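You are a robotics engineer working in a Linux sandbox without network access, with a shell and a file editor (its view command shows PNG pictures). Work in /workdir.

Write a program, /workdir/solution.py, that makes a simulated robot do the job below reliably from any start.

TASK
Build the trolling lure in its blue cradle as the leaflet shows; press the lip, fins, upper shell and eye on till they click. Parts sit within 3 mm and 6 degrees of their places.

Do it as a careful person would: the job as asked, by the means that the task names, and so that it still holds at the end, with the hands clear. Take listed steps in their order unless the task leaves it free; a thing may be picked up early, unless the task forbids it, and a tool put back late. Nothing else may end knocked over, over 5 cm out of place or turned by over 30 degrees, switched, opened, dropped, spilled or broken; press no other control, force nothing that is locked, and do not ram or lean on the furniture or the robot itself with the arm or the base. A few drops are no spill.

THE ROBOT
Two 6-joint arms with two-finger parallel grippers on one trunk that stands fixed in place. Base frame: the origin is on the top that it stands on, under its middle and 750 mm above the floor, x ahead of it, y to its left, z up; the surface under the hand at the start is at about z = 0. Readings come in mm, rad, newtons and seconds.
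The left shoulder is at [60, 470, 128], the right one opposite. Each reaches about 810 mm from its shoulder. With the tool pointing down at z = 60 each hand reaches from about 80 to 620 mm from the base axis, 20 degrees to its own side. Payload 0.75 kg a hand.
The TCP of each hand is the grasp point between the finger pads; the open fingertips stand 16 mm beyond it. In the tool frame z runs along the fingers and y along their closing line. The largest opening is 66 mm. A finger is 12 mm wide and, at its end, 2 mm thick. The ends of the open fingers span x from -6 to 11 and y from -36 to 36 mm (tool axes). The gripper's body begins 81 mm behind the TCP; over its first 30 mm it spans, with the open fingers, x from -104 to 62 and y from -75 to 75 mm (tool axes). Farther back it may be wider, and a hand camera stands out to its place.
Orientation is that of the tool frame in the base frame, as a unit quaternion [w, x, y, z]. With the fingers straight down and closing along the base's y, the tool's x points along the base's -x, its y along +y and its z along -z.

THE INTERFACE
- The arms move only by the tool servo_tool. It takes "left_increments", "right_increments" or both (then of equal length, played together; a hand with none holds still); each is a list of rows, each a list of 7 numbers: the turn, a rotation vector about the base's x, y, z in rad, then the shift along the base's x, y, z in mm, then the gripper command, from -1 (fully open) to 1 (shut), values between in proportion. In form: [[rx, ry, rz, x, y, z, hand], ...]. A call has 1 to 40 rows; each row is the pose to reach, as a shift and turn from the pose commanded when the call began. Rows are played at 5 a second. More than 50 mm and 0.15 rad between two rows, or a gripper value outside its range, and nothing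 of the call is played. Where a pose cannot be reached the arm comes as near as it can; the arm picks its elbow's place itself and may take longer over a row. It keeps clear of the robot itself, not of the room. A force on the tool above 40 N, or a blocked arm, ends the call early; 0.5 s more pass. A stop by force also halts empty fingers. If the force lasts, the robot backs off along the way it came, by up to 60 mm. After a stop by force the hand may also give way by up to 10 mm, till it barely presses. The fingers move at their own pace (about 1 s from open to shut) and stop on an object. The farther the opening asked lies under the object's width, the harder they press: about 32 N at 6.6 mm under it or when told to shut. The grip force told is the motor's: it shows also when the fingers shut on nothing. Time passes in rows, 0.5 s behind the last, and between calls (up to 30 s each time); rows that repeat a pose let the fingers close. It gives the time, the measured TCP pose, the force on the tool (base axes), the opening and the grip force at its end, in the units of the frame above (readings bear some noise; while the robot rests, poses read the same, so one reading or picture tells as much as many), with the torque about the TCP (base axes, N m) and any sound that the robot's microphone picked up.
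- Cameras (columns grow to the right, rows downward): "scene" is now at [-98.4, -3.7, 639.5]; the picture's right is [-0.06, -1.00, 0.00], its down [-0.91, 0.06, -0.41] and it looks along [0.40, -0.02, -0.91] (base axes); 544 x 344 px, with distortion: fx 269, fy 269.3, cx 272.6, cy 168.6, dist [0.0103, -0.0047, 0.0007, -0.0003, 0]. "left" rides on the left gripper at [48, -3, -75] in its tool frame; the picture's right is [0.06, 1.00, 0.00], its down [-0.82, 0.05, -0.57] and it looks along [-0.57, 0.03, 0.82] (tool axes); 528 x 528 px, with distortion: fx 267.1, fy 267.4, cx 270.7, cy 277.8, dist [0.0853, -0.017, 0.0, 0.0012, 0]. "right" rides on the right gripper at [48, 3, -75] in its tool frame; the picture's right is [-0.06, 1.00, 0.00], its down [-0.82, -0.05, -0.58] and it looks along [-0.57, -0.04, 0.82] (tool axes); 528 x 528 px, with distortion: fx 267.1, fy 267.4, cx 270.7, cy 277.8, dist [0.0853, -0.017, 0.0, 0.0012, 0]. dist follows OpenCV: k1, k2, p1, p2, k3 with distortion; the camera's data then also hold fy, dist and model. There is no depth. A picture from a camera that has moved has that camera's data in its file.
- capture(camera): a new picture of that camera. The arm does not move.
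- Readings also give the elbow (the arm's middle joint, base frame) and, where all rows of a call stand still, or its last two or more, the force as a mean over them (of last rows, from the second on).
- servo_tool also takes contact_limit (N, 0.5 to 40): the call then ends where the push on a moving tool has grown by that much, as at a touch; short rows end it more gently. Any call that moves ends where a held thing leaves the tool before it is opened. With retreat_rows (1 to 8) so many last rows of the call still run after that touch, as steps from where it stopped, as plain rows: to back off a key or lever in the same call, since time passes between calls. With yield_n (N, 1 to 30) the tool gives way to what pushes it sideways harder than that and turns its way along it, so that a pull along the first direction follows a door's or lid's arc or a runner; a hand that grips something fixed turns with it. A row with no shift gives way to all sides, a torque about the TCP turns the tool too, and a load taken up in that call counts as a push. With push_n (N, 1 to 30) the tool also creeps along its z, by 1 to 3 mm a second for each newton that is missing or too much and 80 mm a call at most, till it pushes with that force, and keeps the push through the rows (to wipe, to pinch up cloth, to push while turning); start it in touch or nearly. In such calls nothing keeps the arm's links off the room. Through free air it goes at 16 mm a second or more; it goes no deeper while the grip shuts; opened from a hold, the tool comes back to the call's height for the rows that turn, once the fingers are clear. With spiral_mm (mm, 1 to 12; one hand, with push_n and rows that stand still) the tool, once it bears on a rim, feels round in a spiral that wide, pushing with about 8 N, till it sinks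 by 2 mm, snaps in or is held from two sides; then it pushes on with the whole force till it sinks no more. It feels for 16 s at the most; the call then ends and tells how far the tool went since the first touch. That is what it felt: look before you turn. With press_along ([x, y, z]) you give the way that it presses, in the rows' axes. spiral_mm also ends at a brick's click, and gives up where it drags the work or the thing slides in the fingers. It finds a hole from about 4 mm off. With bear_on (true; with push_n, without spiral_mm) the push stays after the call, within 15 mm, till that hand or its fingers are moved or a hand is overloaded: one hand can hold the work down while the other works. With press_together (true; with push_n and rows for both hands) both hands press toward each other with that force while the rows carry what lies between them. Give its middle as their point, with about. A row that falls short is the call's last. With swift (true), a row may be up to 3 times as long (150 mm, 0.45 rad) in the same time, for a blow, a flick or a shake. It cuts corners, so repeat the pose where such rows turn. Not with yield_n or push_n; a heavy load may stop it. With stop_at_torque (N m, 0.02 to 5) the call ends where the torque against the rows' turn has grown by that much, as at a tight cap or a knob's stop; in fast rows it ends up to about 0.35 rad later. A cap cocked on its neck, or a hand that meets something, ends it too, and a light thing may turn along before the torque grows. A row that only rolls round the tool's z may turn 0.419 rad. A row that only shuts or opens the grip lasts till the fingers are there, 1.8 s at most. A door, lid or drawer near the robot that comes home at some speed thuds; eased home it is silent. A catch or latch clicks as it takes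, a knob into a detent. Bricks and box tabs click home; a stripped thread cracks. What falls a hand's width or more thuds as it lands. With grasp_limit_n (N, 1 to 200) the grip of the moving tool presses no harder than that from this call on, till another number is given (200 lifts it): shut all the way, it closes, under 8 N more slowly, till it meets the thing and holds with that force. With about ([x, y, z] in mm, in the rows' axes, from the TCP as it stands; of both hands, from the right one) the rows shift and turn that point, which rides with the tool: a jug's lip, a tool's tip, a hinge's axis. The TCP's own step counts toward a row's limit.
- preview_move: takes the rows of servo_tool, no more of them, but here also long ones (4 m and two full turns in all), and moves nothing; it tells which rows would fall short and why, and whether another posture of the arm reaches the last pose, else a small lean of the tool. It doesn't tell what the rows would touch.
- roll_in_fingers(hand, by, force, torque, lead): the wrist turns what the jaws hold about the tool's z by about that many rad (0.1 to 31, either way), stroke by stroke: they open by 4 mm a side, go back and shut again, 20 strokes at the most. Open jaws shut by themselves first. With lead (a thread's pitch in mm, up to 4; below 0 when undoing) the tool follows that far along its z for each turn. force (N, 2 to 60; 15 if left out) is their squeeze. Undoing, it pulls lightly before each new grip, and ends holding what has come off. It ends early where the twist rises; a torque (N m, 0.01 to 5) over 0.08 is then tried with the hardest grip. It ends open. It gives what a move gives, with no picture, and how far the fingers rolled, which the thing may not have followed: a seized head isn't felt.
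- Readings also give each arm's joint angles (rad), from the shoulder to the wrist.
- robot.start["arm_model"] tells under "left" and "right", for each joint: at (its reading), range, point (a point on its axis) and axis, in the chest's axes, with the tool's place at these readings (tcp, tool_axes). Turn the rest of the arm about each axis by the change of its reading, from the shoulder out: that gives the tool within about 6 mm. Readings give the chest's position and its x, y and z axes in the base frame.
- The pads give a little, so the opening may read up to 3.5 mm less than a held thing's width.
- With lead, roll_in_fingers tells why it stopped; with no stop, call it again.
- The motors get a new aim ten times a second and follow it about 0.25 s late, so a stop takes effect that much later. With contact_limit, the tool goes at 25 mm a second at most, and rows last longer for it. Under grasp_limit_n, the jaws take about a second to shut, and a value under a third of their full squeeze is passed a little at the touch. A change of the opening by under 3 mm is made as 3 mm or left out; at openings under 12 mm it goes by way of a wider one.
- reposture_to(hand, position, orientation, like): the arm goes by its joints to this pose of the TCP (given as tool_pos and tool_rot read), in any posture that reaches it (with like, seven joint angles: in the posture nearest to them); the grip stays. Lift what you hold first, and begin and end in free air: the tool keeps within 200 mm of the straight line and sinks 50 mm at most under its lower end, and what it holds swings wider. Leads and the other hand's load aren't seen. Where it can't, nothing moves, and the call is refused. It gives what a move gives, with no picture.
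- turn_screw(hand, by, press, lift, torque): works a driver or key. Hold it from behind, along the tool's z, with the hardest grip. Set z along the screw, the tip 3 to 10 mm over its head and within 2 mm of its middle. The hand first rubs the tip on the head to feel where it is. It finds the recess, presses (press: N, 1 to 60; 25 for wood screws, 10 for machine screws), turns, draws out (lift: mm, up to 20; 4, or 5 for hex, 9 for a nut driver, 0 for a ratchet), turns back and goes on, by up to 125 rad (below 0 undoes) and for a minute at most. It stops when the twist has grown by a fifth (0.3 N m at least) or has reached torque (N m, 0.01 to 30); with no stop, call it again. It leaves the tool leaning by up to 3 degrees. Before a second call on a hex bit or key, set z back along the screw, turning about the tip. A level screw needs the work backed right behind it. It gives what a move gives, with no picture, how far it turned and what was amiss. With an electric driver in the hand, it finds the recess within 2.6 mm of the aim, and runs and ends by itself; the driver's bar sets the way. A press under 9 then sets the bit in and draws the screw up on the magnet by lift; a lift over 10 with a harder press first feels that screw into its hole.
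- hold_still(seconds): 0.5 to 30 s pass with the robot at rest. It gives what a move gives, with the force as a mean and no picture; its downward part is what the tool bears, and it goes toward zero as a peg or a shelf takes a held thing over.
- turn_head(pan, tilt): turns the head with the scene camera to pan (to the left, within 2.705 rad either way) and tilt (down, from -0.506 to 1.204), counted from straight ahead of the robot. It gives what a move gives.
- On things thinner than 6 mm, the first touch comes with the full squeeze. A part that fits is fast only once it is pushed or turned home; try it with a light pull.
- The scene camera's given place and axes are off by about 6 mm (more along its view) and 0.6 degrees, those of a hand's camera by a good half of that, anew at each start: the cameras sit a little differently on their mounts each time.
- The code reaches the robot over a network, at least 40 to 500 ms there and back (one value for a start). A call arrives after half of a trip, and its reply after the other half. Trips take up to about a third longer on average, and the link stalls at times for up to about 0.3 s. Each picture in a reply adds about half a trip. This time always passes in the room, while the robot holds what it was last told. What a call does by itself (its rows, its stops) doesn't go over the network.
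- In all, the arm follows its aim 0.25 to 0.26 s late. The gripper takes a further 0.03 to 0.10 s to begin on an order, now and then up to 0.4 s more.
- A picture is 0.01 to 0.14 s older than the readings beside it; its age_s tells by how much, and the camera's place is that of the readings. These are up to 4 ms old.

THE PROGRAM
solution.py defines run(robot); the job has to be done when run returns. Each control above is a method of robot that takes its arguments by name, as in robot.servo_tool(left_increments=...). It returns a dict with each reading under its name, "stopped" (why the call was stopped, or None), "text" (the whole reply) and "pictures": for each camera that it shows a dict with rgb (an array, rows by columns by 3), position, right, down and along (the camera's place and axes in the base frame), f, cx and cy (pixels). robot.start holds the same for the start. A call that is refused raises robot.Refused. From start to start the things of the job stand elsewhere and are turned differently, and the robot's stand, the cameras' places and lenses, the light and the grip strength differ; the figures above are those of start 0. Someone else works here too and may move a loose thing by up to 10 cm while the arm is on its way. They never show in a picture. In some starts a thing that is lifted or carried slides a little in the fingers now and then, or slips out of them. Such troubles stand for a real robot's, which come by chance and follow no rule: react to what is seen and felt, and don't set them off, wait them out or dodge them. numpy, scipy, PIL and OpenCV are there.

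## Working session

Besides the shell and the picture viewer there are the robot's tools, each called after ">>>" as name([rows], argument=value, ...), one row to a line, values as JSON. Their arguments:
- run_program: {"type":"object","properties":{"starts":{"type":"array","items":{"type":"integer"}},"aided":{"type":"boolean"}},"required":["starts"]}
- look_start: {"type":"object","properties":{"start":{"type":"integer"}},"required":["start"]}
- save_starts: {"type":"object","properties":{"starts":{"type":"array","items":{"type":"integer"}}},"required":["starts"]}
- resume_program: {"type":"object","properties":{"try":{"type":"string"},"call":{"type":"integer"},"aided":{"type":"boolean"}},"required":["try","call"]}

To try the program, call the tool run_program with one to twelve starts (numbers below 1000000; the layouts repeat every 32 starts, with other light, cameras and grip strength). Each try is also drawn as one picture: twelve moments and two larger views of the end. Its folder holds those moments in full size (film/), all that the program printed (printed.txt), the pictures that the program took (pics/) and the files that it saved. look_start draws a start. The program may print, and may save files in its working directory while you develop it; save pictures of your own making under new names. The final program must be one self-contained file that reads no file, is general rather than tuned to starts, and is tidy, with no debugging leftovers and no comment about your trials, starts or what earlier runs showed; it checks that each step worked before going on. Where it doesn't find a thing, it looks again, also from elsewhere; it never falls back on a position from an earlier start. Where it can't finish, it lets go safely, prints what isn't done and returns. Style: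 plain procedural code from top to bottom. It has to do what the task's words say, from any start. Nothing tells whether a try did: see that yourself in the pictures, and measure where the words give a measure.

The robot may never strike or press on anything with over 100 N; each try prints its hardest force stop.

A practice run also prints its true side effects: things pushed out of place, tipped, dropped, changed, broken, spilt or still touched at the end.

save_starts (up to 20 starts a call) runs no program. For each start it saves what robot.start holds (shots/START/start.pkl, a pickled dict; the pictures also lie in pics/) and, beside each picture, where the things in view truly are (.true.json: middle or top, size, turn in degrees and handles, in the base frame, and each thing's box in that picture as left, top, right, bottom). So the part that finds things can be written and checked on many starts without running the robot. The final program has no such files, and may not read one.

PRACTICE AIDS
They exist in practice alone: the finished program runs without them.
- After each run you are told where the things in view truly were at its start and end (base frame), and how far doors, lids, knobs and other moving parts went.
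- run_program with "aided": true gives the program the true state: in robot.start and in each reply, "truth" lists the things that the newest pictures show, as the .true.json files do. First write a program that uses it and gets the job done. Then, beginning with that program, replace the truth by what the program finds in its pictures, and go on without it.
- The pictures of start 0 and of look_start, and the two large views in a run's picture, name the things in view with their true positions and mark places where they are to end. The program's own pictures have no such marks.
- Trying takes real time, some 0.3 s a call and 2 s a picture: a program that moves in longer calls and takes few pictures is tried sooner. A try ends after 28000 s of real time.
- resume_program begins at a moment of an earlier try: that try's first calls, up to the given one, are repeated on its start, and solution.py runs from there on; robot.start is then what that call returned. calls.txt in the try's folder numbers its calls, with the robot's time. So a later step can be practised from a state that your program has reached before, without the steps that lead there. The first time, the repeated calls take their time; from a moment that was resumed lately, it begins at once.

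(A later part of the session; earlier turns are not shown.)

```bash
cd /workdir; cat src/h_handling.py
```

```text
# ---------------------------------------------------------------- taking a part

def lure():
    return next(part for part in PARTS if part['kind'] == 'lower shell')


def views_on(part, views):
    """The views, less what the other parts hide of this one."""
    shell, centre = lure(), middle(part['kind'], part['pose'])
    if part is shell:
        return [without(view, [other for other in PARTS if other is not shell], 5) for view in views]
    others = [other for other in PARTS if other is not part and not ('shell' in other['kind'] and other['seat'] == 0)]
    return [dict(without(view, [other for other in others if (middle(other['kind'], other['pose']) - centre)
                                @ unit(view['pose'][:3, 3] - centre) > 2]), face=shell['pose']) for view in views]


def backed(T, by):
    return T @ pose((0, 0, -by))


def gets_to(robot, hand, T):
    """Takes the hand to about T, unless it is there; tells whether it is."""
    if not is_near(tool(hand), T, 20, 0.2):
        travel(robot, hand, T)
    return is_near(tool(hand), T, 25, 0.3)


def approach(robot, hand, T):
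    """Brings the fingers to T, at last along their own direction; tells whether they are there."""
    if not gets_to(robot, hand, backed(T, 27)):
        return False
    settle(robot, hand, backed(T, 16), within=1.0)
    for back in (9, 4, 1):
        step_to(robot, hand, backed(T, back)[:3, 3])
    settle(robot, hand, T, within=0.5, angle=0.1)
    return is_near(tool(hand), T, 4, 0.15)


def shut(robot, hand):
    ARMS[hand]['grip'] = 1.0
    slide(robot, hand, (0, 0, 0), hold=3, grasp_limit_n=200)


def holds(hand, width):
    return max(width - 3.6, 0.6) < ARMS[hand]['width'] < width + 1.5


def confirm(part, views):
    """Fits a lying part anew; tells whether it is still there."""
    kind, views = part['kind'], views_on(part, views)
    found = settled(kind, views, part['pose'])
    trace('confirm', part, found)
    if found['score'] < 0.7 * SURE[kind]:
        WORLD['doubted'].append((kind, middle(kind, part['pose'])))
        return False
    part['pose'] = rested(kind, views, found['pose'])
    return True


SIDE_STEPS = pose([(0, 55, -10), (0, -55, -10), (0, 35, -35), (0, -35, -35), (-25, 0, -30), (25, 0, -30), (0, 0, -40)])


def opening(plan):
    return plan['width'] + PLAY + 3 * (plan['width'] > 40)


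def inspect(robot, plan):
    """Views from both sides of the planned grasp and from above it."""
    hand, T = plan['hand'], backed(plan['tool'], 28)
    aim_grip(hand, opening(plan))
    sides = T @ SIDE_STEPS
    usable = (effort(hand, sides) < 11) & (clearance(widened(height_map(), 10), sides, hand_points(hand)) > 8)
    return [look(robot, hand) for place in [*sides[usable][:2], T] if travel(robot, hand, place)]


def take(robot, part, plan):
    """Picks a part up; tells whether the hand has it."""
    hand, T, width = plan['hand'], plan['tool'], plan['width']
    aim_grip(hand, opening(plan))
    if approach(robot, hand, T):
        trace('at', hand, T, plan['price'])
        if part['kind'] == 'lip' and width > 3 or part['kind'] == 'swivel' and T[2, 3] < floor_at(T[:3, 3]) + 2:
            sink(robot, hand, T[2, 3] - 2.5, 4)
        shut(robot, hand)
        if ARMS[hand]['width'] > width + 1.5:
            trace('wide', ARMS[hand]['width'])
            open_to(robot, hand, opening(plan))
            settle(robot, hand, backed(T, 1.5), within=0.4, angle=0.1)
            shut(robot, hand)
        trace('shut', ARMS[hand]['width'])
        if holds(hand, width):
            in_hand = inverse(tool(hand)) @ part['pose']
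            in_hand[1, 3] = (inverse(T) @ part['pose'])[1, 3]
            part.update({'hand': hand, 'in hand': in_hand, 'as taken': in_hand, 'width': width, 'seat': None})
            move(robot, hand, shifted(tool(hand), 22 * UP), 6.0)
        elif ARMS[hand]['width'] < 1:
            WORLD['doubted'].append((part['kind'], middle(part['kind'], part['pose'])))
    trace('lifted', hand)
    if part['hand'] and holds(hand, width):
        return True
    WORLD['failed grasps'].append(T)
    let_go(robot, hand)
    return False


def lift(robot, hand, by):
    bear(robot, hand, 0 * UP)
    move(robot, hand, shifted(tool(hand), by * UP), 5.0)


def let_go(robot, hand):
    """Opens the fingers a little and draws them off."""
    for part in PARTS:
        if part['hand'] == hand:
            part['hand'] = None
    if touches(hand):
        bear(robot, hand, -2.5 * UP)
    open_to(robot, hand, ARMS[hand]['width'] + 1.5 + LEAVE)
    T = tool(hand)
    step_to(robot, hand, backed(T, 7)[:3, 3])
    move(robot, hand, backed(T, 26), 6.0)


def put_down(robot, part, goal, rest=None):
    """Sets the held part down on the mat, level if it is nearly so; as planned if the hand gets there."""
    hand, kind = part['hand'], part['kind']
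    for _ in range(4):
        if rest is None:
            room = room_without(part)
            rest = best_rest(hand, part, part['in hand'], part['width'], landings(hand, part, goal, room), room)[1]
        R = levelled(kind, rest[:3, :3], RESTING[kind])
        if np.trace(R.T @ rest[:3, :3]) > 2.96:
            rest = set_on(kind, np.array([*middle(kind, rest)[:2], MAT_TOP]), R)
        T, rest = rest @ inverse(part['in hand']), None
        there = gets_to(robot, hand, shifted(T, 22 * UP))
        if not holds(hand, part['width']):
            break
        if there:
            settle(robot, hand, shifted(T, 8 * UP), within=2.0, angle=0.012 if kind == 'lip' else 0.04)
            sink(robot, hand, T[2, 3] - 1.5, 4)
            break
    trace('down', displacement(T, tool(hand)), ARMS[hand]['force'])
    let_go(robot, hand)


# ---------------------------------------------------------------- watching the lure and the held part

def seat_pose(kind, seat):
    return CRADLE if kind == 'lower shell' else lure()['pose'] @ SEATS[kind][seat]


def place_lure(T):
    """Notes where the lure is, with all that sits in it."""
    lure()['pose'] = T
    for part in PARTS:
        if part['seat'] is not None and part is not lure():
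            part['pose'] = seat_pose(part['kind'], part['seat'])


def refit(part, views, spread, others, shifts):
    """The part fitted from where it was, or from one of the other poses if that does clearly better; and its share."""
    kind, views, fits = part['kind'], views_on(part, views), []
    slid = sorted((slide_over(kind, views, T, shifts) for T in others), key=lambda tried: -tried[0])
    for start in [part['pose']] + [T for _, T in slid[:2]]:
        T, share = fit_part(kind, views, start, spread, (6, 4, 3, 2, 2) if 'shell' in kind else (4, 3, 2, 2))
        far = np.linalg.norm(displacement(part['pose'], T).reshape(2, 3), axis=1) @ [0.4, 0.01]
        fits.append((share - 0.08 * bool(fits) - far * min(2 * fits[0][1] if fits else 1, 1), share, T))
    _, share, T = max(fits, key=lambda fit: fit[0])
    return T, share


def see_lure(views):
    """Fits the lure anew; tells whether it lies home in its cradle."""
    top = next((part for part in PARTS if part['kind'] == 'upper shell' and part['seat'] is not None), lure())
    spread = np.array([.02, .04 if top is lure() else .004, .01, 1.5, 1.5, 1.5])
    T, share = refit(top, views, spread, CRADLE @ pose(R=spin(0, np.arange(-.2, .21, .05))),
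                     box((0,), np.arange(-16, 17, 2), np.arange(0, 9, 2)))
    if share < 0.55:
        upset = CRADLE @ pose(R=turn(box((-.08, 0, .08), np.arange(-.5, .51, .125), 0)))
        wide = refit(top, views, 4 * spread, upset, box(np.arange(-12, 13, 3), np.arange(-24, 25, 3), (0, 3, 6)))
        T, share = wide if wide[1] > max(share + 0.15, 0.45) else (T, share)
    trace('lure', T, share)
    if share > 0.25:
        place_lure(T)
    off = np.abs(gap(CRADLE, lure()['pose']))
    return (off < np.array([0.02, 0.075, 0.04, 2.5, 2.5, 2]) + (top is not lure()) * np.array([.02, 0, 0, 0, 1, 4])).all()


def see_held(part, views, jolted):
    """Fits a held part anew, also where it has slid. Lead shows too faintly for a wide search, and a ball needs none."""
    kind, T = part['kind'], tool(part['hand'])
    axes = np.kron(np.eye(2), T[:3, :3])
    spread = axes @ np.diag(np.square([.05, .06, .05, 2, .6, 2])) @ axes.T
    if kind == 'lead' and not jolted:
        fitted, share = fit_part(kind, views_on(part, views), T @ part['as taken'], spread / 40, (3, 2, 2))
    else:
        fitted, share = refit(part, views, spread, T @ pose(R=spin(1, np.arange(-.3, .31, .1))) @ part['in hand'],
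                              box(np.arange(-6, 6.1), (0,), np.arange(-6, 6.1)) @ T[:3, :3].T)
    trace('held', inverse(T) @ fitted, part['in hand'], share)
    if share > 0.25 and kind != 'ball':
        in_hand = inverse(T) @ fitted
        swing = turn_vector(in_hand[:3, :3] @ part['as taken'][:3, :3].T)[1]
        if 'shell' in kind and abs(swing) > 0.07:
            # A shell may swing freely about the closing line; it then levels itself as it is set down.
            pivot = pose((0, 0, min(inverse(part['as taken'])[2, 3], 0)))
            in_hand = pivot @ pose(R=spin(1, -swing)) @ inverse(pivot) @ in_hand
            trace('swing', swing)
        part['pose'], part['in hand'] = T @ in_hand, in_hand


# ---------------------------------------------------------------- putting a part in its place

CLICKING = {'lip': (0, 8.5, 7), 'belly fin': (0, 0, 6), 'back fin': (0, 0, 6), 'tail fin': (0, 0, 6),
            'upper shell': (0, 5, 18.7), 'eye': (0, 0, 9.3)}      # and where a finger presses each
# The lip enters its slot with its inner corner first, and a little outside its place.
LIP_ENTRY = pose((0, 1.0, 0), spin(0, 0.03))


def aim_pose(part, seat, height):
    """The held part's pose at this height on its way into its seat."""
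    goal = seat_pose(part['kind'], seat)
    entry = goal @ LIP_ENTRY if part['kind'] == 'lip' else goal
    return shifted(nearest_same(part['kind'], part['pose'], entry), height * goal[:3, 2])


def height_over(part, seat):
    return gap(seat_pose(part['kind'], seat), part['pose'])[5]


def bring(robot, part, seat):
    """Carries the held part over its seat, with the other hand watching; tells whether it got there."""
    hand, kind, goal = part['hand'], part['kind'], seat_pose(part['kind'], seat)
    prices, T = fittings(hand, kind, goal, inverse(part['in hand'])[None], part['width'], room_without(part))
    best = (np.minimum(prices, 50 + effort(hand, T)) + 0.1 * way_to(hand, T)).argmin()
    there = gets_to(robot, hand, shifted(T[best, 0], (ENTRY[kind] + 13) * UP)) and holds(hand, part['width'])
    if there:
        watch(robot, OTHER[hand], middle(kind, goal) + 10 * UP, goal[:3, 0] * (kind == 'lip'))
    return there


def line_up(robot, part, seat, jolted):
    """Lines the held part up just over its seat, by both cameras; tells whether it is there and still in the hand."""
    hand, kind = part['hand'], part['kind']
    angle = 0.008 if 'shell' in kind else 0.02 if kind == 'lip' else 0.03
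    for attempt in range(5):
        views = [look(robot, side) for side in HANDS]
        if kind != 'lower shell':
            see_lure(views)
        see_held(part, views, jolted)
        aim, point = aim_pose(part, seat, ENTRY[kind] + 2.5), part['in hand'][:3, 3]
        T, miss = aim @ inverse(part['in hand']), displacement(part['pose'], aim)
        trace('miss', miss)
        if np.hypot(*miss[3:5]) < 0.6 and abs(miss[5]) < 1.5 and np.linalg.norm(miss[:3]) < 1.5 * angle:
            break
        if np.linalg.norm(miss[:3]) > angle * (1.5 if attempt else 1) and joint_room(hand, T) > -0.1:
            settle(robot, hand, shifted(T, 9 * UP), point, 9, angle)
        if part['pose'][2, 3] > aim[2, 3] + 7:
            step_to(robot, hand, aim[:3, 3] + 3 * UP, point)
        settle(robot, hand, T, point, 0.35, 4)
        if ARMS[hand]['force'][2] > 8:
            trace('bumped')
            lift(robot, hand, 6)
            jolted = True
        if not holds(hand, part['width']):
            return False
    return is_near(part['pose'], aim, 4, 0.12)


def lower(robot, part, seat):
    """Lowers the held part into its seat, feeling for it if it lands on the rim; tells whether it went in."""
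    hand, kind, point = part['hand'], part['kind'], part['in hand'][:3, 3]
    for height in (ENTRY[kind] + 0.3, ENTRY[kind] - 2):
        step_to(robot, hand, aim_pose(part, seat, height)[:3, 3], point)
    bottom = tool(hand)[2, 3] - height_over(part, seat) + LOWEST[kind]
    inside = max(ENTRY[kind] - 2.8, RELEASE[kind] + 1)
    sink(robot, hand, bottom)
    trace('low', gap(seat_pose(kind, seat), part['pose'])[3:], ARMS[hand]['force'])
    if height_over(part, seat) > inside and kind != 'lower shell':
        feel(robot, hand)
        sink(robot, hand, bottom)
        trace('felt', gap(seat_pose(kind, seat), part['pose'])[3:], ARMS[hand]['force'])
    return height_over(part, seat) < inside


def rock(robot, hand):
    """Pushes the held lure down and toward each of the cradle's stops, so that it drops between them."""
    for force in ((0, 0, -8), (0, 17, -8), (0, -17, -8), (0, 5, -8)):
        bear(robot, hand, np.array(force, float))
        trace('rock', tool(hand)[:3, 3], ARMS[hand]['force'])


def press(robot, hand, clicks, most):
    """Presses down harder and harder, till more than so many clicks have been heard."""
    for force in range(12, most + 1, 3):
        if WORLD['clicks'] > clicks or ARMS[hand]['force'][2] < force - 1 and bear(robot, hand, -force * UP)['stopped']:
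            break
        trace('press', force, tool(hand)[:3, 3], ARMS[hand]['force'].round())


def poke(robot, hand, part, clicks=None):
    """Touches a seated part with the ends of the shut fingers, this hand's if it can; gives the hand that did it.

    A swivel's ring is only pushed down till it lies level. Any other part is pressed till it clicks."""
    kind, room = part['kind'], room_without(part)
    T = pose(carry(part['pose'], np.array([CLICKING.get(kind, (0, 23, 1))]))[0] + 3 * UP, tool_turns((0, 10, 20, 30)))
    askew = np.abs(T[:, :3, 0] @ part['pose'][:3, 1]) * (kind in ('lip', 'swivel')) + 5 * np.abs(T[:, 2, 0]) * (kind == 'swivel')
    prices = np.array([np.minimum(strain(side, T, 2, 0, room), 50 + effort(side, backed(T, 25))) + 0.3 * way_to(side, T)
                       + 6 * askew + 10 * (1 + T[:, 2, 2]) + 4 * (side != hand) for side in HANDS])
    hand, T = HANDS[prices.min(1).argmin()], T[prices.min(0).argmin()]
    ARMS[hand]['grip'] = 1.0
    if travel(robot, hand, backed(T, 25)):
        if approach(robot, hand, T):
            sink(robot, hand, T[2, 3] - (3.5 if kind == 'swivel' else 5))
            trace('poke', tool(hand)[:3, 3] - T[:3, 3] + 3 * UP, ARMS[hand]['force'])
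            press(robot, hand, clicks, {'swivel': 0, 'lip': 24}.get(kind, 30))
        bear(robot, hand, 0 * UP)
        move(robot, hand, backed(T, 24), 6.0)
    return hand


def put_in(robot, part, seat, clicks):
    """Puts the held part into its seat, presses it home and lets go; tells whether it may be there now."""
    hand, kind, went_in = part['hand'], part['kind'], False
    for attempt in range(4):
        if bring(robot, part, seat) and line_up(robot, part, seat, attempt > 0):
            went_in = lower(robot, part, seat) or WORLD['clicks'] > clicks
        if went_in or not holds(hand, part['width']):
            break
        lift(robot, hand, 10)
    if not holds(hand, part['width']):
        trace('LOST', part)
        went_in = 'shell' not in kind and np.hypot(*gap(seat_pose(kind, seat), part['pose'])[3:5]) < 8
    elif not went_in:
        put_down(robot, part, seat_pose(kind, seat))
    elif kind == 'lower shell':
        rock(robot, hand)
    elif kind in CLICKING:
        if kind == 'lip' and WORLD['clicks'] == clicks:
            inward = seat_pose(kind, seat) @ pose((0, -0.7, height_over(part, seat)))
            step_to(robot, hand, inward[:3, 3], part['in hand'][:3, 3])
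        press(robot, hand, clicks, 24)
    if part['hand']:
        let_go(robot, hand)
    if went_in:
        part['seat'], part['pose'] = seat, seat_pose(kind, seat)
    return went_in


def reseat(robot):
    """Takes the lure by its sides, where it rides on one of the cradle's stops, and rocks it in; gives the idle hand."""
    T = lure()['pose'] @ np.array([row[0] for row in GRASPS['lower shell']])
    _, hand, best = min((price, hand, best) for hand in HANDS
                        for best, price in enumerate(effort(hand, T) + 0.1 * way_to(hand, T) + 0.02 * T[:, 1, 3]))
    aim_grip(hand, 66)
    travel(robot, hand, backed(T[best], 32))
    if approach(robot, hand, T[best]):
        shut(robot, hand)
    if holds(hand, 54):
        goal, off = CRADLE @ inverse(lure()['pose']) @ T[best], np.abs(gap(CRADLE, lure()['pose']))
        if np.hypot(*off[3:5]) > 2 or off[1] > 0.05:
            settle(robot, hand, shifted(goal, 8 * UP), within=0.6)
        sink(robot, hand, goal[2, 3])
        rock(robot, hand)
        place_lure(CRADLE)
    let_go(robot, hand)
    return OTHER[hand]


def lure_is_home(robot, watcher=None):
    """Looks whether the lure lies home in its cradle, and puts that right; gives the views that show it so, if any.

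    A watcher is sent for if neither hand sees both ends."""
    ends = carry(CRADLE, box(0, (-80, 80), 0))
    for _ in range(4):
        views = [look(robot, hand) for hand in HANDS]
        if watcher and not any(in_sight(view, ends).all() for view in views) and watch(robot, watcher, CRADLE[:3, 3]):
            views.append(look(robot, watcher))
        WORLD['lure home'] = see_lure(views)
        if WORLD['lure home']:
            return views
        trace('reseat')
        watcher = reseat(robot)
    return []


def sits(part, views):
    """Whether the views show a part in its seat. The seats' own rims must not pass for a ball or a swivel's barrel."""
    kind, T = part['kind'], part['pose']
    views = [view for view in views_on(part, views) if in_sight(view, carry(T, CLOUDS[kind][::20])).mean() > 0.4]
    if kind == 'ball':
        T, glint = by_shine(views, T)
        share = glint * outshines(views, T[:3, 3], (4,)) * is_near(T, part['pose'], 4, 1)
    else:
        views = [without(view, [{'kind': 'ball', 'pose': T}] * (kind == 'swivel'), 8) for view in views]
        T, share = fit_part(kind, views, T, [.02] * 3 + [.5, .5, .7], (3, 2, 2))
    trace('seat', displacement(part['pose'], T), share, len(views))
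    return share > 0.3
```

```bash
cd /workdir; cat src/i_job.py; cat src/g_grasps.py
```

```text
# ---------------------------------------------------------------- looking round

# Where the left hand takes its first pictures: place, turn about z and lean. The right one mirrors them.
FIRST_LOOKS = [(-10, 200, 135, 0, 0), (-30, 140, 115, -70, 0), (-40, 230, 95, 60, 0), (40, 160, 85, -130, 0),
               (-60, 210, 80, 0, 20)]
SURVEY = [(-100, 30), (70, 30), (70, 130), (-100, 130), (-100, 230), (70, 230), (70, 330), (-100, 330)]


def look_at(robot, hand, place, distance, along=-UP):
    """A list with a view of a place, or an empty one if the hand cannot see it."""
    T = viewpoint(hand, place, distance, along)
    return [look(robot, hand)] if T is not None and travel(robot, hand, T) else []


def survey(robot):
    """Finds the kit, calibrates the arms on it and finds the parts; tells whether there is a kit."""
    meet_arms(robot)
    mat = find_mat(robot.start['pictures']['scene'])
    for pan in (0.0, 0.2, -0.2):
        if mat is None:
            note_reply(robot.turn_head(pan=pan, tilt=1.15))
            mat = find_mat(robot.capture(camera='scene')['pictures']['scene'])
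    if mat is None:
        return False
    for hand in HANDS:
        ARMS[hand]['base'] = inverse(mat)
    map_room()
    park_both(robot)
    views = []
    for hand, side in SIDES.items():
        own = []
        for x, y, z, yaw, lean in FIRST_LOOKS:
            T = pose((x, side * y, z), spin(2, np.radians(side * yaw)) @ spin(1, np.radians(lean)) @ DOWN)
            if joint_room(hand, T) > 0 and travel(robot, hand, T):
                own.append(look(robot, hand))
        for x, y in SURVEY:
            own += look_at(robot, hand, (x, side * y, MAT_TOP), 200)
        park(robot, hand)
        for width in (66, 20):
            open_to(robot, hand, width)
            slide(robot, hand, (0, 0, 0), hold=2)
            measure_fingers(look(robot, hand), hand)
        ARMS[hand]['grip'] = -1.0
        learn_grey(hand, own)
        views += own
    map_room(find_leaflet(views))
    find_parts(views)
    find_parts(views, thorough=True)
    return True


def look_round(robot, place, distance):
    """Views of a place from two sides."""
    return [view for side in (-0.3, 0.3) for view in look_at(robot, nearer_hand(place), place, distance, (0, side, -1))]


def sweep(robot, kind, places, views):
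    """Looks at these places too; tells whether that shows a missing part of this kind round them."""
    before = missing()[kind]
    if len(places) > 1:
        views += [view for place in places[WORLD['walls'][cells(places)] < 50]
                  for view in look_at(robot, nearer_hand(place), place, 150 + RADII[kind])]
    for thorough in (False, True):
        find_parts(views, places[:, :2].mean(0), np.ptp(places[:, :2], axis=0) / 2 + 90, [kind], thorough)
        trace('search', kind, len(views), thorough, missing())
        if missing().get(kind, 0) < before:
            return True
    return False


def search(robot, kind, last, widely=True, views=(), least=1.0):
    """Looks for a missing part: round the pose that it last had, then all over the table."""
    before, views, rounds = len(PARTS), list(views), []
    if last is not None:
        place = np.array([*middle(kind, last)[:2], floor_at(middle(kind, last)) + 6])
        views += look_round(robot, place, 150 + RADII[kind])
        near = best_views(views, place)
        accept([settled(kind, near, T, True) for T in [last] + tried_at(kind, near, place, True)], 1.4)
        rounds = [place[None], place + box((-60, 60), (-60, 60), 0)]
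    rounds += [box(xs, np.arange(y, 400, 95) * side, MAT_TOP) for xs, y in ((np.arange(-150, 130, 90), 0), ((210, 300), 190))
               for side in (1, -1) if widely]
    if len(PARTS) == before and not any(sweep(robot, kind, places, views) for places in rounds) and least < 1:
        find_parts(views, wanted=[kind], least=least)
    if len(PARTS) > before and kind in KEYED and last is not None:
        PARTS[-1]['pose'] = nearest_same(kind, last, PARTS[-1]['pose'])
    return len(PARTS) > before


# ---------------------------------------------------------------- the job

ORDER = ('lower shell', 'lead', 'brass', 'ball', 'swivel', 'lip', 'belly fin', 'back fin', 'tail fin', 'upper shell', 'eye')


def forget(part):
    """Takes a part off the list of those whose place is known; gives the pose that it last had."""
    PARTS[:] = [other for other in PARTS if other is not part]
    return part['pose']


def in_seat(robot, part, views, touches=2):
    """Whether a part is in its seat. Where that is not to be seen, it is looked for everywhere else.

    A swivel whose ring stands at a slant gets so many touches; if they do not level it, it counts as loose."""
    kind, place = part['kind'], middle(part['kind'], part['pose'])
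    if sits(part, views) or sits(part, views := look_round(robot, place, 125 + RADII[kind])):
        T = by_ring(views_on(part, views), part['pose']) if kind == 'swivel' else part['pose']
        if is_near(T, part['pose'], 1, 0.1):
            return True
        trace('rolled', gap(part['pose'], T))
        if touches:
            ARMS[poke(robot, nearer_hand(place), part)]['grip'] = -1.0
            return in_seat(robot, part, [], touches - 1)
        part['pose'], part['seat'] = T, None
        return False
    if search(robot, kind, forget(part)):
        found = PARTS[-1]['pose']
        trace('strayed', PARTS[-1], displacement(nearest_same(kind, found, part['pose']), found))
        if not is_near(found, nearest_same(kind, found, part['pose']), 2.5, 0.12):
            return False
        PARTS.pop()
    PARTS.append(part)
    return True


def finish(robot, hand, part, clicks, content):
    """Checks a part that was let go in its seat, and presses it home if it is still to click; tells whether it is done.

    If content, a part that sits but will not click is left for the upper shell to press home."""
    for attempt in range(3):
        views = lure_is_home(robot, OTHER[hand] if part is lure() or part['kind'] in CLICKING else None)
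        if part is lure():
            return bool(views)
        if WORLD['clicks'] > clicks:
            return True
        if not in_seat(robot, part, views):
            return False
        if part['kind'] not in CLICKING:
            return True
        if attempt < 2:
            hand = poke(robot, hand, part, clicks)
    trace('unclicked')
    return content


def loose(kind):
    return [part for part in PARTS if part['kind'] == kind and part['seat'] is None]


def assemble(robot, kind, seat):
    """One step of the leaflet; tells whether it worked."""
    last, patience, misses, has_toppled, clicks = None, 9, 0, False, WORLD['clicks']
    if kind in ORDER[-2:]:
        clicks = sum(part['kind'] in CLICKING and part['seat'] is not None for part in PARTS)
    for _ in range(24):
        if not loose(kind) and not search(robot, kind, last, least=0.7):
            return False
        goal, views = seat_pose(kind, seat), []
        in_the_way = [part for part in loose(kind) if floor_at(part['pose'][:3, 3]) == CRADLE[2, 3]]
        plan, part = min(((plan_for(part, goal, patience), part) for part in in_the_way or loose(kind)),
                         key=lambda pair: pair[0]['price'])
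        has_toppled |= tilt_of(kind, part['pose'][:3, :3]) > 1
        trace('plan', plan['hand'], part, plan['rest'] is not None, plan['price'])
        if np.isfinite(plan['price']):
            views, planned = inspect(robot, plan), part['pose']
        else:
            WORLD['doubted'].append((kind, middle(kind, part['pose'])))
        if views and confirm(part, views):
            again, views = plan_for(part, goal, patience, [plan['hand']]), []
            if not np.isfinite(again['price']) and not is_near(planned, part['pose'], 3, 0.1):
                continue
            plan = again if np.isfinite(again['price']) else dict(plan, tool=part['pose'] @ inverse(planned) @ plan['tool'])
            if take(robot, part, plan):
                if plan['rest'] is not None:
                    put_down(robot, part, goal, plan['rest'])
                    patience += 6
                elif put_in(robot, part, seat, clicks):
                    if finish(robot, plan['hand'], part, clicks, misses > (1 if kind in ('belly fin', 'back fin') else 3)):
                        return True
                    part['seat'], misses = None, misses + 1
                    for other in loose(kind) if kind in KEYED and (has_toppled or misses % 2 == 0) else []:
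                        other['pose'], patience = other['pose'] @ pose(R=OVER[1]), 9
                    continue
        last = forget(part)
        search(robot, kind, last, False, views)
    return False


def all_inside(robot):
    """Looks, before the lure is closed, whether all its loose parts are still in their seats."""
    views = [view for y in (65, -20) for view in look_round(robot, CRADLE[:3, 3] + [0, y, 0], 140)]
    return all([in_seat(robot, part, best_views(views, part['pose'][:3, 3], 3)) for part in list(PARTS)
                if part['kind'] in ('lead', 'brass', 'ball', 'swivel')])


def open_steps():
    return [(kind, seat) for kind in ORDER for seat in range(len(SEATS.get(kind, [0])))
            if not any(part['kind'] == kind and part['seat'] == seat for part in PARTS)]


def run(robot):
    if survey(robot):
        for _ in range(30):
            if not open_steps():
                break
            kind, seat = open_steps()[0]
            if (kind != 'upper shell' or all_inside(robot)) and not assemble(robot, kind, seat):
                break
        park_both(robot)
    lacking = [kind for kind, _ in open_steps()]
    lacking += ['a click'] * (not lacking and WORLD['clicks'] < len(CLICKING))
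    lacking += ['the lure home in its cradle'] * (not WORLD['lure home'])
    print('Not done: ' + ', '.join(lacking) if lacking else 'The lure is built.')


# ---------------------------------------------------------------- choosing a grasp

def grasps(width, contact, yaws, depths, leans=np.arange(-50, 51, 10), price=0.0):
    """Rows of a tool pose in a part's frame, the part's width there and a price. The fingers close level
    through a point, lean about their closing line and end so far past the point, which may lie
    toward their lower corner."""
    return [(pose(contact, spin(2, np.radians(yaw)) @ spin(1, np.radians(lean)) @ DOWN) @ pose((aside, 0, depth)),
             width, price + 1.2 * rank + 0.4 * abs(aside))
            for rank, depth in enumerate(depths) for yaw in yaws for lean in leans
            for aside in {0, 2.5 * np.sign(np.sin(np.radians(2 * lean)).round(3)) * (width < 20)}]


def from_below(rows):
    return [(pose(R=spin(1, np.pi)) @ T, width, price) for T, width, price in rows]


ALONG_X, ALONG_Y, ANY_WAY, UPRIGHT = (90, 270), (0, 180), (0,), (-10, 0, 10)
GRASPS = {
    'lower shell': [row for y, price in ((8, 0), (37, 1), (22, 2)) for leans, more in (((0,), 0), (UPRIGHT, 2))
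                    for row in grasps(54, (0, y, 0), ALONG_X, (6, 4), leans, price + more)],
    'upper shell': grasps(54, (0, 30, 5), ALONG_X, (3, 1.5), (-20, *UPRIGHT, 20)),
    'lead': grasps(13, (0, 0, 6.5), ANY_WAY, (3.5, 1.5)), 'brass': grasps(11, (0, 0, 6), ANY_WAY, (3.5, 1.5)),
    'ball': grasps(12, (0, 0, 0), ANY_WAY, (2.5, 1)),
    'swivel': grasps(10, (0, 0, 0), ALONG_X, (0.7,), (0,)) + grasps(10, (0, 0, 0), ALONG_X, (0.7,), price=3)
    + grasps(10, (0, 0, 0), ALONG_X, (-0.2,), (0,), price=20),
    'lip': grasps(3, (0, 7.5, 4.5), ALONG_X, (2.5, 1)), 'eye': grasps(14, (0, 0, 3), ANY_WAY, (1.8, 0.5)),
    'belly fin': grasps(9, (0, 0, 4), ALONG_Y, (2, 0.8)), 'back fin': grasps(9, (0, 0, 4), ALONG_Y, (2, 0.8)),
    'tail fin': grasps(9, (0, 0, 4), ALONG_X, (2, 0.8))}
# Grasps that only serve to turn a part over, to stand it up or to take it out of a corner.
STEEP = (-90, -70, -60, 60, 70, 90)
TURNING = {kind: [from_below(GRASPS[kind])] for kind in ('lip', 'belly fin', 'back fin', 'tail fin')}
TURNING.update(lead=[grasps(13, (0, 0, 3), ANY_WAY, (2.5,), STEEP)], brass=[grasps(11, (0, 0, 3), ANY_WAY, (2.5,), STEEP)],
               eye=[grasps(14, (0, 0, 3), ANY_WAY, (2.5, 1), np.arange(60, 301, 10))])
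for fin in ('belly fin', 'back fin', 'tail fin'):
    TURNING[fin] += [[(T @ pose((aside, 0, 0)), width, price + 2) for aside in (-2.5, 2.5)
                      for T, width, price in grasps(9, (0, 0, 4), range(0, 360, 30), (1.2,), (0,))]]
TURNING['swivel'] = [[(pose(R=roll) @ T, width, price) for T, width, price in GRASPS['swivel']] for roll in ROLLS[1:]]
BY_THE_ENDS = np.array([pose((0, 24.75, 0), spin(2, yaw) @ spin(1, lean) @ DOWN) @ pose((-5.3 * np.sign(lean), 0, 1.3))
                        for yaw in (0, np.pi) for lean in np.radians((-50, -47, 36, 39, 42))])
TURNING['lip'].append([(T, 49.5, 0) for T in BY_THE_ENDS])
TURNING['lip'] += [[(pose((0, y, 0), face @ ON_SIDE @ spin(2, yaw) @ DOWN) @ pose((0, 0, 1)), width, 0)
                    for face in OVER for yaw in (np.pi / 2, -np.pi / 2)] for y, width in ((38, 34.6), (9, 14))]
# How high over its seat a part meets the lure, and how high it may be when the fingers let go.
ENTRY = {'lower shell': 14, 'upper shell': 11, 'lead': 11, 'brass': 10, 'ball': 6.5, 'swivel': 5, 'lip': 7.5, 'eye': 6,
         'belly fin': 6, 'back fin': 6, 'tail fin': 6}
RELEASE = dict(dict.fromkeys(SHAPES, 0.7), lead=2.5, brass=2.5, ball=4, swivel=2.4)
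LOWEST = dict(RELEASE, swivel=-1)      # a swivel that drops rolls over, so it is set right down
# How much wider than a part the fingers stand when they go round it, and when they leave it.
PLAY, LEAVE = 9, 5


def nearest_same(kind, T, goal):
    """The goal, turned as near to T as the part's symmetry allows."""
    if kind == 'ball':
        return pose(goal[:3, 3], T[:3, :3])
    goals = goal @ SAME[kind]
    goal = goals[np.linalg.norm(gap(goals, T)[:, :3], axis=1).argmin()]
    return nudged(goal, gap(goal, T) * [0, 0, len(goals) > 2, 0, 0, 0])


def room_without(part):
    """The height map less this part, widened by several margins."""
    heights = height_map([part])
    return {by: widened(heights, by) for by in (0, 1, 3, 6, 10)}


def strain(hand, T, width, play, room):
    """How unwelcome poses are to the arm, and for what stands near the fingers."""
    cost = np.maximum(effort(hand, T), effort(hand, shifted(T, 25 * UP)))
    usable = np.isfinite(cost) & (T[..., 2, 2] < -0.55)
    fingers = carry(T[usable], np.vstack([finger_points(width - 2), finger_points(width + play)]))
    index = cells(fingers)
    prices = np.select([clearance(room[by], T[usable], BODY) > 6 for by in (10, 6, 3)], [0, 15, 25], np.inf)
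    for by, least, price in ((0, -1, 1000), (0, 0.2, 10), (1, 0.2, 3), (3, 0.2, 2), (6, 0.2, 0.7)):
        prices += price * ((fingers[..., 2] - room[by][index]).min(-1) < least)
    cost[usable] += prices
    return np.where(usable & (cost < 1000), cost, np.inf)


def picks(hand, part, poses, width, room):
    """The lowest prices of taking the part with each of these grasps, and the tool's poses for it."""
    T = part['pose'] @ WAYS[part['kind']][:, None] @ poses
    prices = strain(hand, T, width, PLAY, room) + 0.1 * way_to(hand, T)
    for failed in WORLD['failed grasps']:
        prices += 3 * (np.linalg.norm(T[..., :3, :] - failed[:3], axis=-2) < [.3, .3, .3, 8]).all(-1)
    return prices.min(0), T[prices.argmin(0), np.arange(len(poses))]


def fittings(hand, kind, goal, poses, width, room):
    """The prices of these grasps at a goal and the tool's poses, for each way that the part may lie there."""
    T = shifted(goal, RELEASE[kind] * UP) @ WAYS[kind][:, None] @ poses
    return strain(hand, T, width, LEAVE, room) + 0.6 * np.abs(T[..., 1, 1]), T


def direct_plan(hand, part, goal, room):
    """The best way for a hand to take the part straight to its goal."""
    poses, widths, prices = (np.array(column) for column in zip(*GRASPS[part['kind']]))
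    more, T = picks(hand, part, poses, widths[0], room)
    prices = prices + more + fittings(hand, part['kind'], goal, poses, widths[0], room)[0].min(0)
    return {'price': prices.min(), 'hand': hand, 'tool': T[prices.argmin()], 'width': widths[0], 'rest': None}


def free_spots(part, hands, heights):
    """A few places on the mat which these hands reach with ease, the first with ample room for the part."""
    spots = box(np.arange(-130, 131, 8), np.arange(-290, 291, 8), MAT_TOP)
    level = cv2.distanceTransform((heights == MAT_TOP).astype(np.uint8), cv2.DIST_L2, 5)[cells(spots)]
    cost = (np.linalg.norm(spots - part['pose'][:3, 3], axis=1) / 5
            + sum(np.maximum(np.abs(np.linalg.norm(spots - shoulder(hand), axis=1) - 410) - 70, 0) for hand in hands))
    best = []
    for margin in (22, 22, 22, 5, 5):
        best.append(spots[(cost + 12 * np.maximum(min(RADII[part['kind']], 30) + margin - level, 0)).argmin()])
        cost[np.linalg.norm(spots - best[-1], axis=1) < 45] = np.inf
    return best


def set_on(kind, spot, R):
    """The poses of a part, turned like this, with its middle over a spot and its lowest point just above it."""
    T = pose(spot - R @ MIDDLES[kind], R)
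    T[..., 2, 3] = spot[2] + 0.5 - (R[..., 2, :] @ np.vstack(SHAPES[kind][0]).T).min(-1)
    return T


def tilt_of(kind, R):
    """How far a part that is turned like this is from lying as it does in the lure."""
    upright = (R[..., 2, :] @ WAYS[kind][:, :3, 2].T).max(-1)
    return np.arccos(np.clip(upright, -1, 1)) * (kind != 'ball')


LEVEL_TURNS = (YAWS[:, None] @ spin(1, np.radians(np.arange(-50, 51, 10))) @ DOWN).reshape(-1, 3, 3)
# A lip must be stood up exactly or laid flat; one that is upside down is let go at a slant, to topple.
LIP_RESTS = np.vstack([RESTING['lip']] + [YAWS @ spin(1, roll) for roll in (-np.pi / 2, 2.6, -2.6)])


def landings(hand, part, goal, room):
    """Spots for this hand to set the part down, and for each spot and heading the price of its way on to the goal."""
    kind = part['kind']
    spots = free_spots(part, (hand, nearer_hand(goal[:3, 3])), room[0])
    rests = np.array([set_on(kind, spot, YAWS[:1 if len(WAYS[kind]) > 2 else None]) for spot in spots])
    poses, widths, prices = (np.array(column) for column in zip(*GRASPS[kind]))
    onward = np.full(rests.shape[:2], 20.0)
    for side in HANDS:
        cost = prices + fittings(side, kind, goal, poses, widths[0], room)[0].min(0)
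        best = cost.argsort()[:10]
        T = rests[:, :, None, None] @ WAYS[kind][:24, None] @ poses[best]
        onward = np.minimum(onward, (strain(side, T, widths[0], PLAY, room) + cost[best]).min((2, 3)))
    return spots, onward


def best_rest(hand, part, in_hand, width, landing, room):
    """The price of the best way to set down a part that is held like this, and the part's pose there."""
    kind, (spots, onward) = part['kind'], landing
    R = np.vstack([LEVEL_TURNS @ spin(0, cant) for cant in np.radians((0, 30, -30))[:3 if kind == 'swivel' else 1]])
    R = R @ in_hand[:3, :3]
    R = LIP_RESTS if kind == 'lip' else R[tilt_of(kind, R) < tilt_of(kind, R).min() + 0.4]
    tilt = tilt_of(kind, R)
    rests = np.array([set_on(kind, spot, R) for spot in spots])
    cramped = np.arange(len(spots))[:, None] * 0.3 + (np.arange(len(spots))[:, None] > 2) * (1 + 10 * tilt)
    prices = strain(hand, rests @ inverse(in_hand), width, LEAVE, room) + 14 * tilt + cramped
    heading = np.einsum('yij,rwij->ryw', YAWS[:onward.shape[1]], R[:, None] @ WAYS[kind][:, :3, :3]).max(2).argmax(1)
    prices += np.where(tilt < 0.4, onward[:, heading] - onward.min(), 5)
    if kind == 'lip':
        flat = np.isfinite(prices) & (np.abs(R[:, 2, 0]) > 0.9)
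        standing_up = [strain(side, rests[flat][:, None] @ BY_THE_ENDS, 49.5, PLAY, room) for side in HANDS if flat.any()]
        prices[flat] += np.sort(np.hstack(standing_up)).clip(0, 20)[:, :3].mean(1) if flat.any() else 0
    return prices.min(), rests.reshape(-1, 4, 4)[prices.argmin()]


def relay_plan(hand, part, goal, room):
    """The best way for a hand to set the part down again, better placed and turned for its way to the goal."""
    landing, plans = landings(hand, part, goal, room), [{'price': np.inf}]
    for rows in [GRASPS[part['kind']]] + TURNING.get(part['kind'], []):
        poses, widths, prices = (np.array(column) for column in zip(*rows))
        more, T = picks(hand, part, poses, widths[0], room)
        prices, leans = prices + more, np.arctan2(poses[:, 2, 0], -poses[:, 2, 2]).round(2)
        for lean in np.unique(leans[np.isfinite(prices)]):
            best = np.where(leans == lean, prices, np.inf).argmin()
            price, rest = best_rest(hand, part, inverse(T[best]) @ part['pose'], widths[0], landing, room)
            plans.append({'price': prices[best] + price, 'hand': hand, 'tool': T[best], 'width': widths[0], 'rest': rest})
    return min(plans, key=lambda plan: plan['price'])


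def plan_for(part, goal, patience, hands=HANDS):
    """The best direct plan, or the best one by way of the mat if that is cheaper by more than the patience."""
    room = room_without(part)
    plans = [direct_plan(hand, part, goal, room) for hand in hands]
    if min(plan['price'] for plan in plans) > patience:
        relays = [relay_plan(hand, part, goal, room) for hand in hands]
        plans += [dict(plan, price=plan['price'] + patience) for plan in relays]
    return min(plans, key=lambda plan: plan['price'])
```

```bash
cd /workdir; cat lib.py; cat harness.py | head -80; cat sm.py; cat build.py; ls runs | tail -20
```

```text
import glob,pickle,time,sys,os,json
for _f in sorted(glob.glob('/workdir/src/*.py')): exec(compile(open(_f).read(),_f,'exec'))
from mont import mont
np.set_printoptions(precision=2,suppress=True,linewidth=190)
def dots(view,P,s=1,im=None,c=(0,255,255),gamma=1):
    if im is None: im=cv2.resize((255*(view['rgb']/255.)**gamma).astype(np.uint8),None,fx=s,fy=s,interpolation=cv2.INTER_CUBIC)
    for u in project(view,np.asarray(P,float)):
        if (np.abs(u)<900).all(): cv2.circle(im,tuple(((u+.5)*s-.5).round().astype(int)),1 if s>1 else 0,c,-1)
    return im
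def load(run):
    LOG,st=pickle.load(open(glob.glob(f'/workdir/runs/{run}*/log.pkl')[0],'rb'))
    for k,v in st.items():
        if k in globals(): globals()[k].clear(); (globals()[k].update if isinstance(v,dict) else globals()[k].extend)(v)
    WORLD.update({k:WORLD[k].astype(np.float32) for k in ('ground','walls') if k in WORLD}); WORLD.setdefault('clicks',0); WORLD.setdefault('doubted',[]); WORLD.setdefault('failed grasps',[])
    for a in ARMS.values(): a.setdefault('refused',[]); a.setdefault('mount pull',a['mount certainty']@a.get('mount error',np.zeros(6)))
    for d in LOG['views']: d['dir']=glob.glob(f'/workdir/runs/{run}*/')[0]
    return LOG
def view_of(d):
    rgb=cv2.imdecode(d['jpg'],1) if 'jpg' in d else np.ascontiguousarray(cv2.imread(d['dir']+'views/%d.png'%d['n'])[:,:,::-1]); v=dict(d); v.update(glint=make_view(dict(rgb=rgb,f=1,cx=0,cy=0),None)['glint'],rgb=rgb,free=np.ones(rgb.shape[:2],np.uint8),smooth=cv2.GaussianBlur(rgb.astype(np.uint16)*64,(0,0),0.7))
    mask_fingers(v,d['widths'][d['hand']]); o=OTHER[d['hand']]
    for b in hand_blocks(d['widths'][o]): blot(v['free'],v,carry(d['tools'][o],b),5)
    return v
def label(im,t):
    im=np.ascontiguousarray(im); cv2.putText(im,str(t),(4,16),0,0.55,(0,255,255),2); return im
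def down(x, y, z, yaw=0, pitch=0, roll=0):
    return pose((x, y, z), spin(2, np.radians(yaw)) @ spin(1, np.radians(pitch)) @ spin(0, np.radians(roll)) @ DOWN)
def rect(v,T,a0,a1,b0,b1,s,grid=10,gamma=.6):
    """ortho onto plane z=0 of frame T; a=T.x to the right, b=T.y up"""
    a=np.arange(a0,a1,1/s); b=np.arange(b1,b0,-1/s); A,B=np.meshgrid(a,b); P=carry(T,np.stack([A,B,0*A],-1).reshape(-1,3))
    uv=project(v,P).reshape(*A.shape,2).astype(np.float32); im=cv2.remap((255*(v['rgb']/255.)**gamma).astype(np.uint8),uv,None,cv2.INTER_CUBIC)
    if grid: gridon(im,a0,a1,b0,b1,s,grid)
    return im
def gridon(im,a0,a1,b0,b1,s,grid):
    for x in np.arange(np.ceil(a0/grid)*grid,a1,grid):
        cv2.putText(im,str(int(x)),(int((x-a0)*s)-8,10),0,.38,(0,255,255),1)
        for y in np.arange(np.ceil(b0/grid)*grid,b1,grid): cv2.circle(im,(int(round((x-a0)*s)),int(round((b1-y)*s))),1,(0,255,255),-1)
    for y in np.arange(np.ceil(b0/grid)*grid,b1,grid): cv2.putText(im,str(int(y)),(0,int((b1-y)*s)+4),0,.38,(0,255,255),1)
def crop(v,kind,T,r=None,size=300,gamma=.7,also=()):
    P=np.vstack(SHAPES[kind][0]); uv=project(v,carry(T,P)); c=(uv.max(0)+uv.min(0))/2; r=r or max((uv.max(0)-uv.min(0)).max()*.62,22); s=size/2/r
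    im=cv2.warpAffine((255*(v['rgb']/255.)**gamma).astype(np.uint8),np.array([[s,0,size/2-s*c[0]],[0,s,size/2-s*c[1]]]),(size,size),flags=cv2.INTER_CUBIC)
    for k,TT,col in [(kind,T,(0,255,255))]+[(a,b,(255,0,255)) for a,b in also]:
        for u in silhouette(k,v,TT)[1]: cv2.circle(im,tuple(((u-c)*s+size/2).round().astype(int).clip(-999,999)),1,col,-1)
    return im
def ps(T): return '%s r%s'%(T[:3,3].round(1),np.degrees(turn_vector(T[:3,:3])).round(1))
KIND={'lower lure shell':'lower shell','upper lure shell':'upper shell','lead ballast weight':'lead','brass ballast weight':'brass','rattle ball':'ball','hook swivel':'swivel','diving lip':'lip','tail fin':'tail fin','back fin':'back fin','belly fin':'belly fin','lure eye':'eye'}
def survey(s):
    L=load('01[67]_start%d'%s); off=np.array([t for t in L['truth0'] if t['name']=='upper lure shell'][0]['centre'])-[100,-140,30]
    th=[]
    for d in L['views'][::-1]:
        for t in d['truth']:
            c=np.array(t['centre'])-off
            if t['name'] in KIND and not any(k==KIND[t['name']] and (np.linalg.norm(c-p)<4 or k not in('lead','brass','ball','swivel')) for k,p,_ in th): th.append((KIND[t['name']],c,t))
    return [view_of(d) for d in L['views'] if d['tag']!='fingers'],th

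def trace(*a): pass
def at_mark(run,name):
    import gzip
    st,n,off=pickle.load(gzip.open('runs/%s/mark_%s.pkl'%(run,name)))
    for k,v in st.items(): globals()[k].clear(); (globals()[k].update if isinstance(v,dict) else globals()[k].extend)(v)
    WORLD.update({k:WORLD[k].astype(np.float32) for k in ('ground','walls')}); return n
import gzip, pickle, time, glob, os
np.set_printoptions(precision=2, suppress=True, linewidth=190)
LOG = {'calls': [], 'views': [], 'truth': None, 'n': 0, 't': 0, 'marks': []}
class Rec:
    def __init__(s, r):
        s.r = r; s.start = r.start; s.Refused = r.Refused; LOG['truth'] = r.start.get('truth'); LOG['truth0'] = LOG['truth']
        LOG['all'] = {}
    def __getattr__(s, name):
        f = getattr(s.r, name)
        def call(**k):
            rep = f(**k); LOG['n'] += 1; LOG['t'] = rep.get('t', LOG['t']); LOG['last'] = rep
            extra = {a: b for a, b in rep.items() if not a.startswith(('left', 'right', 'chest', 'head', 'text', 'truth', 'pictures', 'taken', 'stops so far', 'stopped in')) and a != 't' and b is not None}
            if extra: trace('reply', *[str(b)[:75] for b in extra.values()])
            if rep.get('truth'): LOG['truth'] = rep['truth']
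            LOG['calls'].append((LOG['n'], name, {a: (b if not a.endswith('increments') else (a[0], len(b), b[-1])) for a, b in k.items()},
                                 {a: b for a, b in rep.items() if a not in ('pictures', 'truth')}))
            return rep
        return call
_look = look
def look(robot, hand, *a, **k):
    v = _look(robot, hand, *a, **k)
    LOG['views'].append(dict({a: b for a, b in v.items() if not (isinstance(b, np.ndarray) and b.size > 1000)}, n=LOG['n'], truth=LOG['truth'], tag=LOG.get('tag'),
                             tools={h: tool(h) for h in HANDS}, widths={h: ARMS[h]['width'] for h in HANDS}, qs={h: ARMS[h]['q'] for h in HANDS},
                             parts=[dict(p) for p in PARTS]))
    os.makedirs('views', exist_ok=True); cv2.imwrite('views/%d.png' % LOG['n'], v['rgb'][:, :, ::-1], [cv2.IMWRITE_PNG_COMPRESSION, 1])
    return v
STATE = ('ARMS', 'PARTS', 'WORLD')
def slim(): return dict(ARMS=ARMS, PARTS=PARTS, WORLD={k: (v.astype(np.float16) if k in ('ground', 'walls') else v) for k, v in WORLD.items()})
def fat():
    for k in ('ground', 'walls'): WORLD[k] = WORLD[k].astype(np.float32)
    for a in ARMS.values(): a.setdefault('refused', []); a.setdefault('mount pull', a['mount certainty'] @ a.get('mount error', np.zeros(6)))
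def save():
    LOG.pop('last', None)
    pickle.dump((LOG, slim()), open('log.pkl', 'wb'))
def mark(name):
    pickle.dump((slim(), LOG['n'], LOG.get('offset')), gzip.open('mark_%s.pkl' % name, 'wb', 1))
    trace('MARK', name, round(LOG['t']))
def restore(run, name):
    st, LOG['n'], LOG['offset'] = pickle.load(gzip.open('/workdir/runs/%s/mark_%s.pkl' % (run, name), 'rb'))
    for k, v in st.items(): globals()[k].clear(); (globals()[k].update if isinstance(v, dict) else globals()[k].extend)(v)
    fat()
def truth(name=None):
    if LOG.get('offset') is None:
        LOG['offset'] = np.array([t for t in LOG['truth0'] if t['name'] == 'upper lure shell'][0]['centre']) - [100, -140, 30]
    return [dict(t, centre=np.array(t['centre']) - LOG['offset']) for t in LOG['truth'] if name is None or name in t['name']]
def down(x, y, z, yaw=0, pitch=0, roll=0):
    return pose((x, y, z), spin(2, np.radians(yaw)) @ spin(1, np.radians(pitch)) @ spin(0, np.radians(roll)) @ DOWN)
_run = run
def run(robot):
    robot = Rec(robot); t0 = time.time()
    try: experiment(robot)
    finally:
        save(); print('calls', LOG['n'], 'pics', len(LOG['views']), 'sim t', round(LOG['t']), 'real', round(time.time() - t0), 'cpu', round(time.process_time()))
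def txt(r,h):
    skip=('left_','right_','left j','right j','chest','head','t:','truth')
    return 'w%.1f g%.0f F%s | '%(r[h+'_gripper_width'],r[h+'_grasp_force'],np.round(r[h+'_ft_force']))+' '.join(l for l in r['text'].split('\n') if not l.startswith(skip))[:420]
def ps(T): return '%s r%s'%(T[:3,3].round(1),np.degrees(turn_vector(T[:3,:3])).round(1))
def tt(name): return ['%s y%d t%d'%(t['centre'].astype(int),t['yaw'],t['tilt']) for t in truth(name)]

def fmt(x):
    if isinstance(x, dict) and 'kind' in x: return '%s@%s s%.2f' % (x['kind'], middle(x['kind'], x['pose']).round(1), x['score'])
    if isinstance(x, np.ndarray) and x.shape == (4, 4): return ps(x)
    if isinstance(x, np.ndarray) and x.shape == (6,): return '%s r%s' % (x[3:].round(1), np.degrees(x[:3]).round(1))
    if isinstance(x, float): return '%.2f' % x
    return str(x)
def trace(what, *a):
    if what == 'at': a = (a[0], gap(a[1], tool(a[0])), 'lean %d' % np.degrees(np.arccos(-a[1][2, 2])), a[2])
    if what == 'lifted': a = (ARMS[a[0]]['width'],)
    if what == 'held': a = (displacement(a[1], a[0]), a[2])
    line = '%d %s %s' % (LOG['n'], what, ' '.join(fmt(x) for x in a))
    open('trace.txt', 'a').write(' '.join(line.split()) + '\n')
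def true_at(kind, c):
    t = [t for t in truth() if KIND.get(t['name']) == kind]
    return min(t, key=lambda t: np.linalg.norm(t['centre'] - c)) if t else None
KIND={'lower lure shell':'lower shell','upper lure shell':'upper shell','lead ballast weight':'lead','brass ballast weight':'brass','rattle ball':'ball','hook swivel':'swivel','diving lip':'lip','tail fin':'tail fin','back fin':'back fin','belly fin':'belly fin','lure eye':'eye'}
def restore_at(robot, run, n):
    L, st = pickle.load(open('/workdir/runs/%s/log.pkl' % run, 'rb'))
    for k, v in st.items(): globals()[k].clear(); (globals()[k].update if isinstance(v, dict) else globals()[k].extend)(v)
    PARTS[:] = [d for d in L['views'] if d['n'] <= n][-1]['parts']
    LOG['n'], LOG['offset'] = n, L.get('offset')
import sys,glob,re
# sm.py run [kinds regex] [only-odd]: one line per step
pat=sys.argv[2] if len(sys.argv)>2 else '.'
odd=len(sys.argv)>3
for f in sorted(glob.glob('/workdir/runs/%s*/trace.txt'%sys.argv[1])):
    s=open(f).read(); name=f.split('/')[-2].split('start')[1]
    for blk in re.split(r'(?m)^(?=\d+ =====)',s)[1:]:
        L=[l.split(' ',2) for l in blk.strip().split('\n')]
        if not re.search(pat,L[0][2]): continue
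        o=[name,L[0][0],L[0][2]+':']; cnt={}
        for i,l in enumerate(L[1:],1):
            w=l[1]; a=l[2] if len(l)>2 else ''; nx=L[i+1][1] if i+1<len(L) else ''; cnt[w]=cnt.get(w,0)+1
            num=re.findall(r'-?\d+\.?\d*(?:e-?\d+)?|inf',a)
            if w=='plan': o.append(a[0].upper()+('r' if 'True' in a else '')+num[-1][:3])
            elif w=='lifted': o.append('w'+num[0][:-1]+'@'+l[0])
            elif w=='miss': o.append('m') if o[-1][0]!='m' else o.append(o.pop()+'m')
            elif w=='low': o.append('h%.1f'%float(num[2]))
            elif w=='felt': o.append('f%.1f'%float(num[2]))
            elif w=='reply': o.append('<'+a.replace('the force on the tool passed i','F').replace('the held thing left the tool','LEFT').replace(' ','')[:14]+'>')
            elif w=='press' and nx!='press': o.append('p'+num[0])
            elif w=='seat': o.append('s'+num[6][1:]); cnt['lowseat']=cnt.get('lowseat',0)+(float(num[6])<.36)
            elif w=='search': o.append('S') if o[-1][0]!='S' else o.append(o.pop()+'S')
            elif w=='confirm': 
                if float(num[-1])<.33: o.append('c'+num[-1][1:])
            elif w=='poke': o.append('POKE%.1f'%float(num[2]))
            elif w=='TRUE': o.append('T'+re.sub(r'array|[()\[\] ]|\.0|\.(?=[,\]])','',a.split(') (')[0]))
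            elif w not in('low','held','lure','watch','at','MARK','press','rock','shut','rested'): o.append('{'+w+' '+a[:40]+'}')
        if odd and cnt.get('plan')==1 and cnt.get('low')==1 and not cnt.get('lowseat') and not any(k in cnt for k in('felt','poke','search','reseat','LOST','bumped','wide','strayed')) and cnt.get('miss',0)<4: continue
        print(' '.join(o))
import glob,sys,re,ast
def source(): return ''.join(open(f).read() for f in sorted(glob.glob('/workdir/src/*.py')))
def final():
    s=re.sub(r'(?m)^ *trace\(.*\n','',source()); assert not re.search(r'(?<![.\w])trace\(',s); return s
if __name__=='__main__':
    if len(sys.argv)>1:   # dev: python3 build.py exp.py
        open('/workdir/solution.py','w').write(source()+'\n\n'+open('/workdir/harness.py').read()+'\n\n'+open(sys.argv[1]).read())
    else: open('/workdir/solution.py','w').write(final())
    compile(open('/workdir/solution.py').read(),'solution.py','exec')
037_start22
037_start23
037_start24
037_start25
037_start26
037_start27
038_start28
038_start29
038_start30
038_start31
038_start48
038_start51
038_start52
038_start55
038_start56
038_start57
038_start58
038_start74
039_start55
040_start55
```

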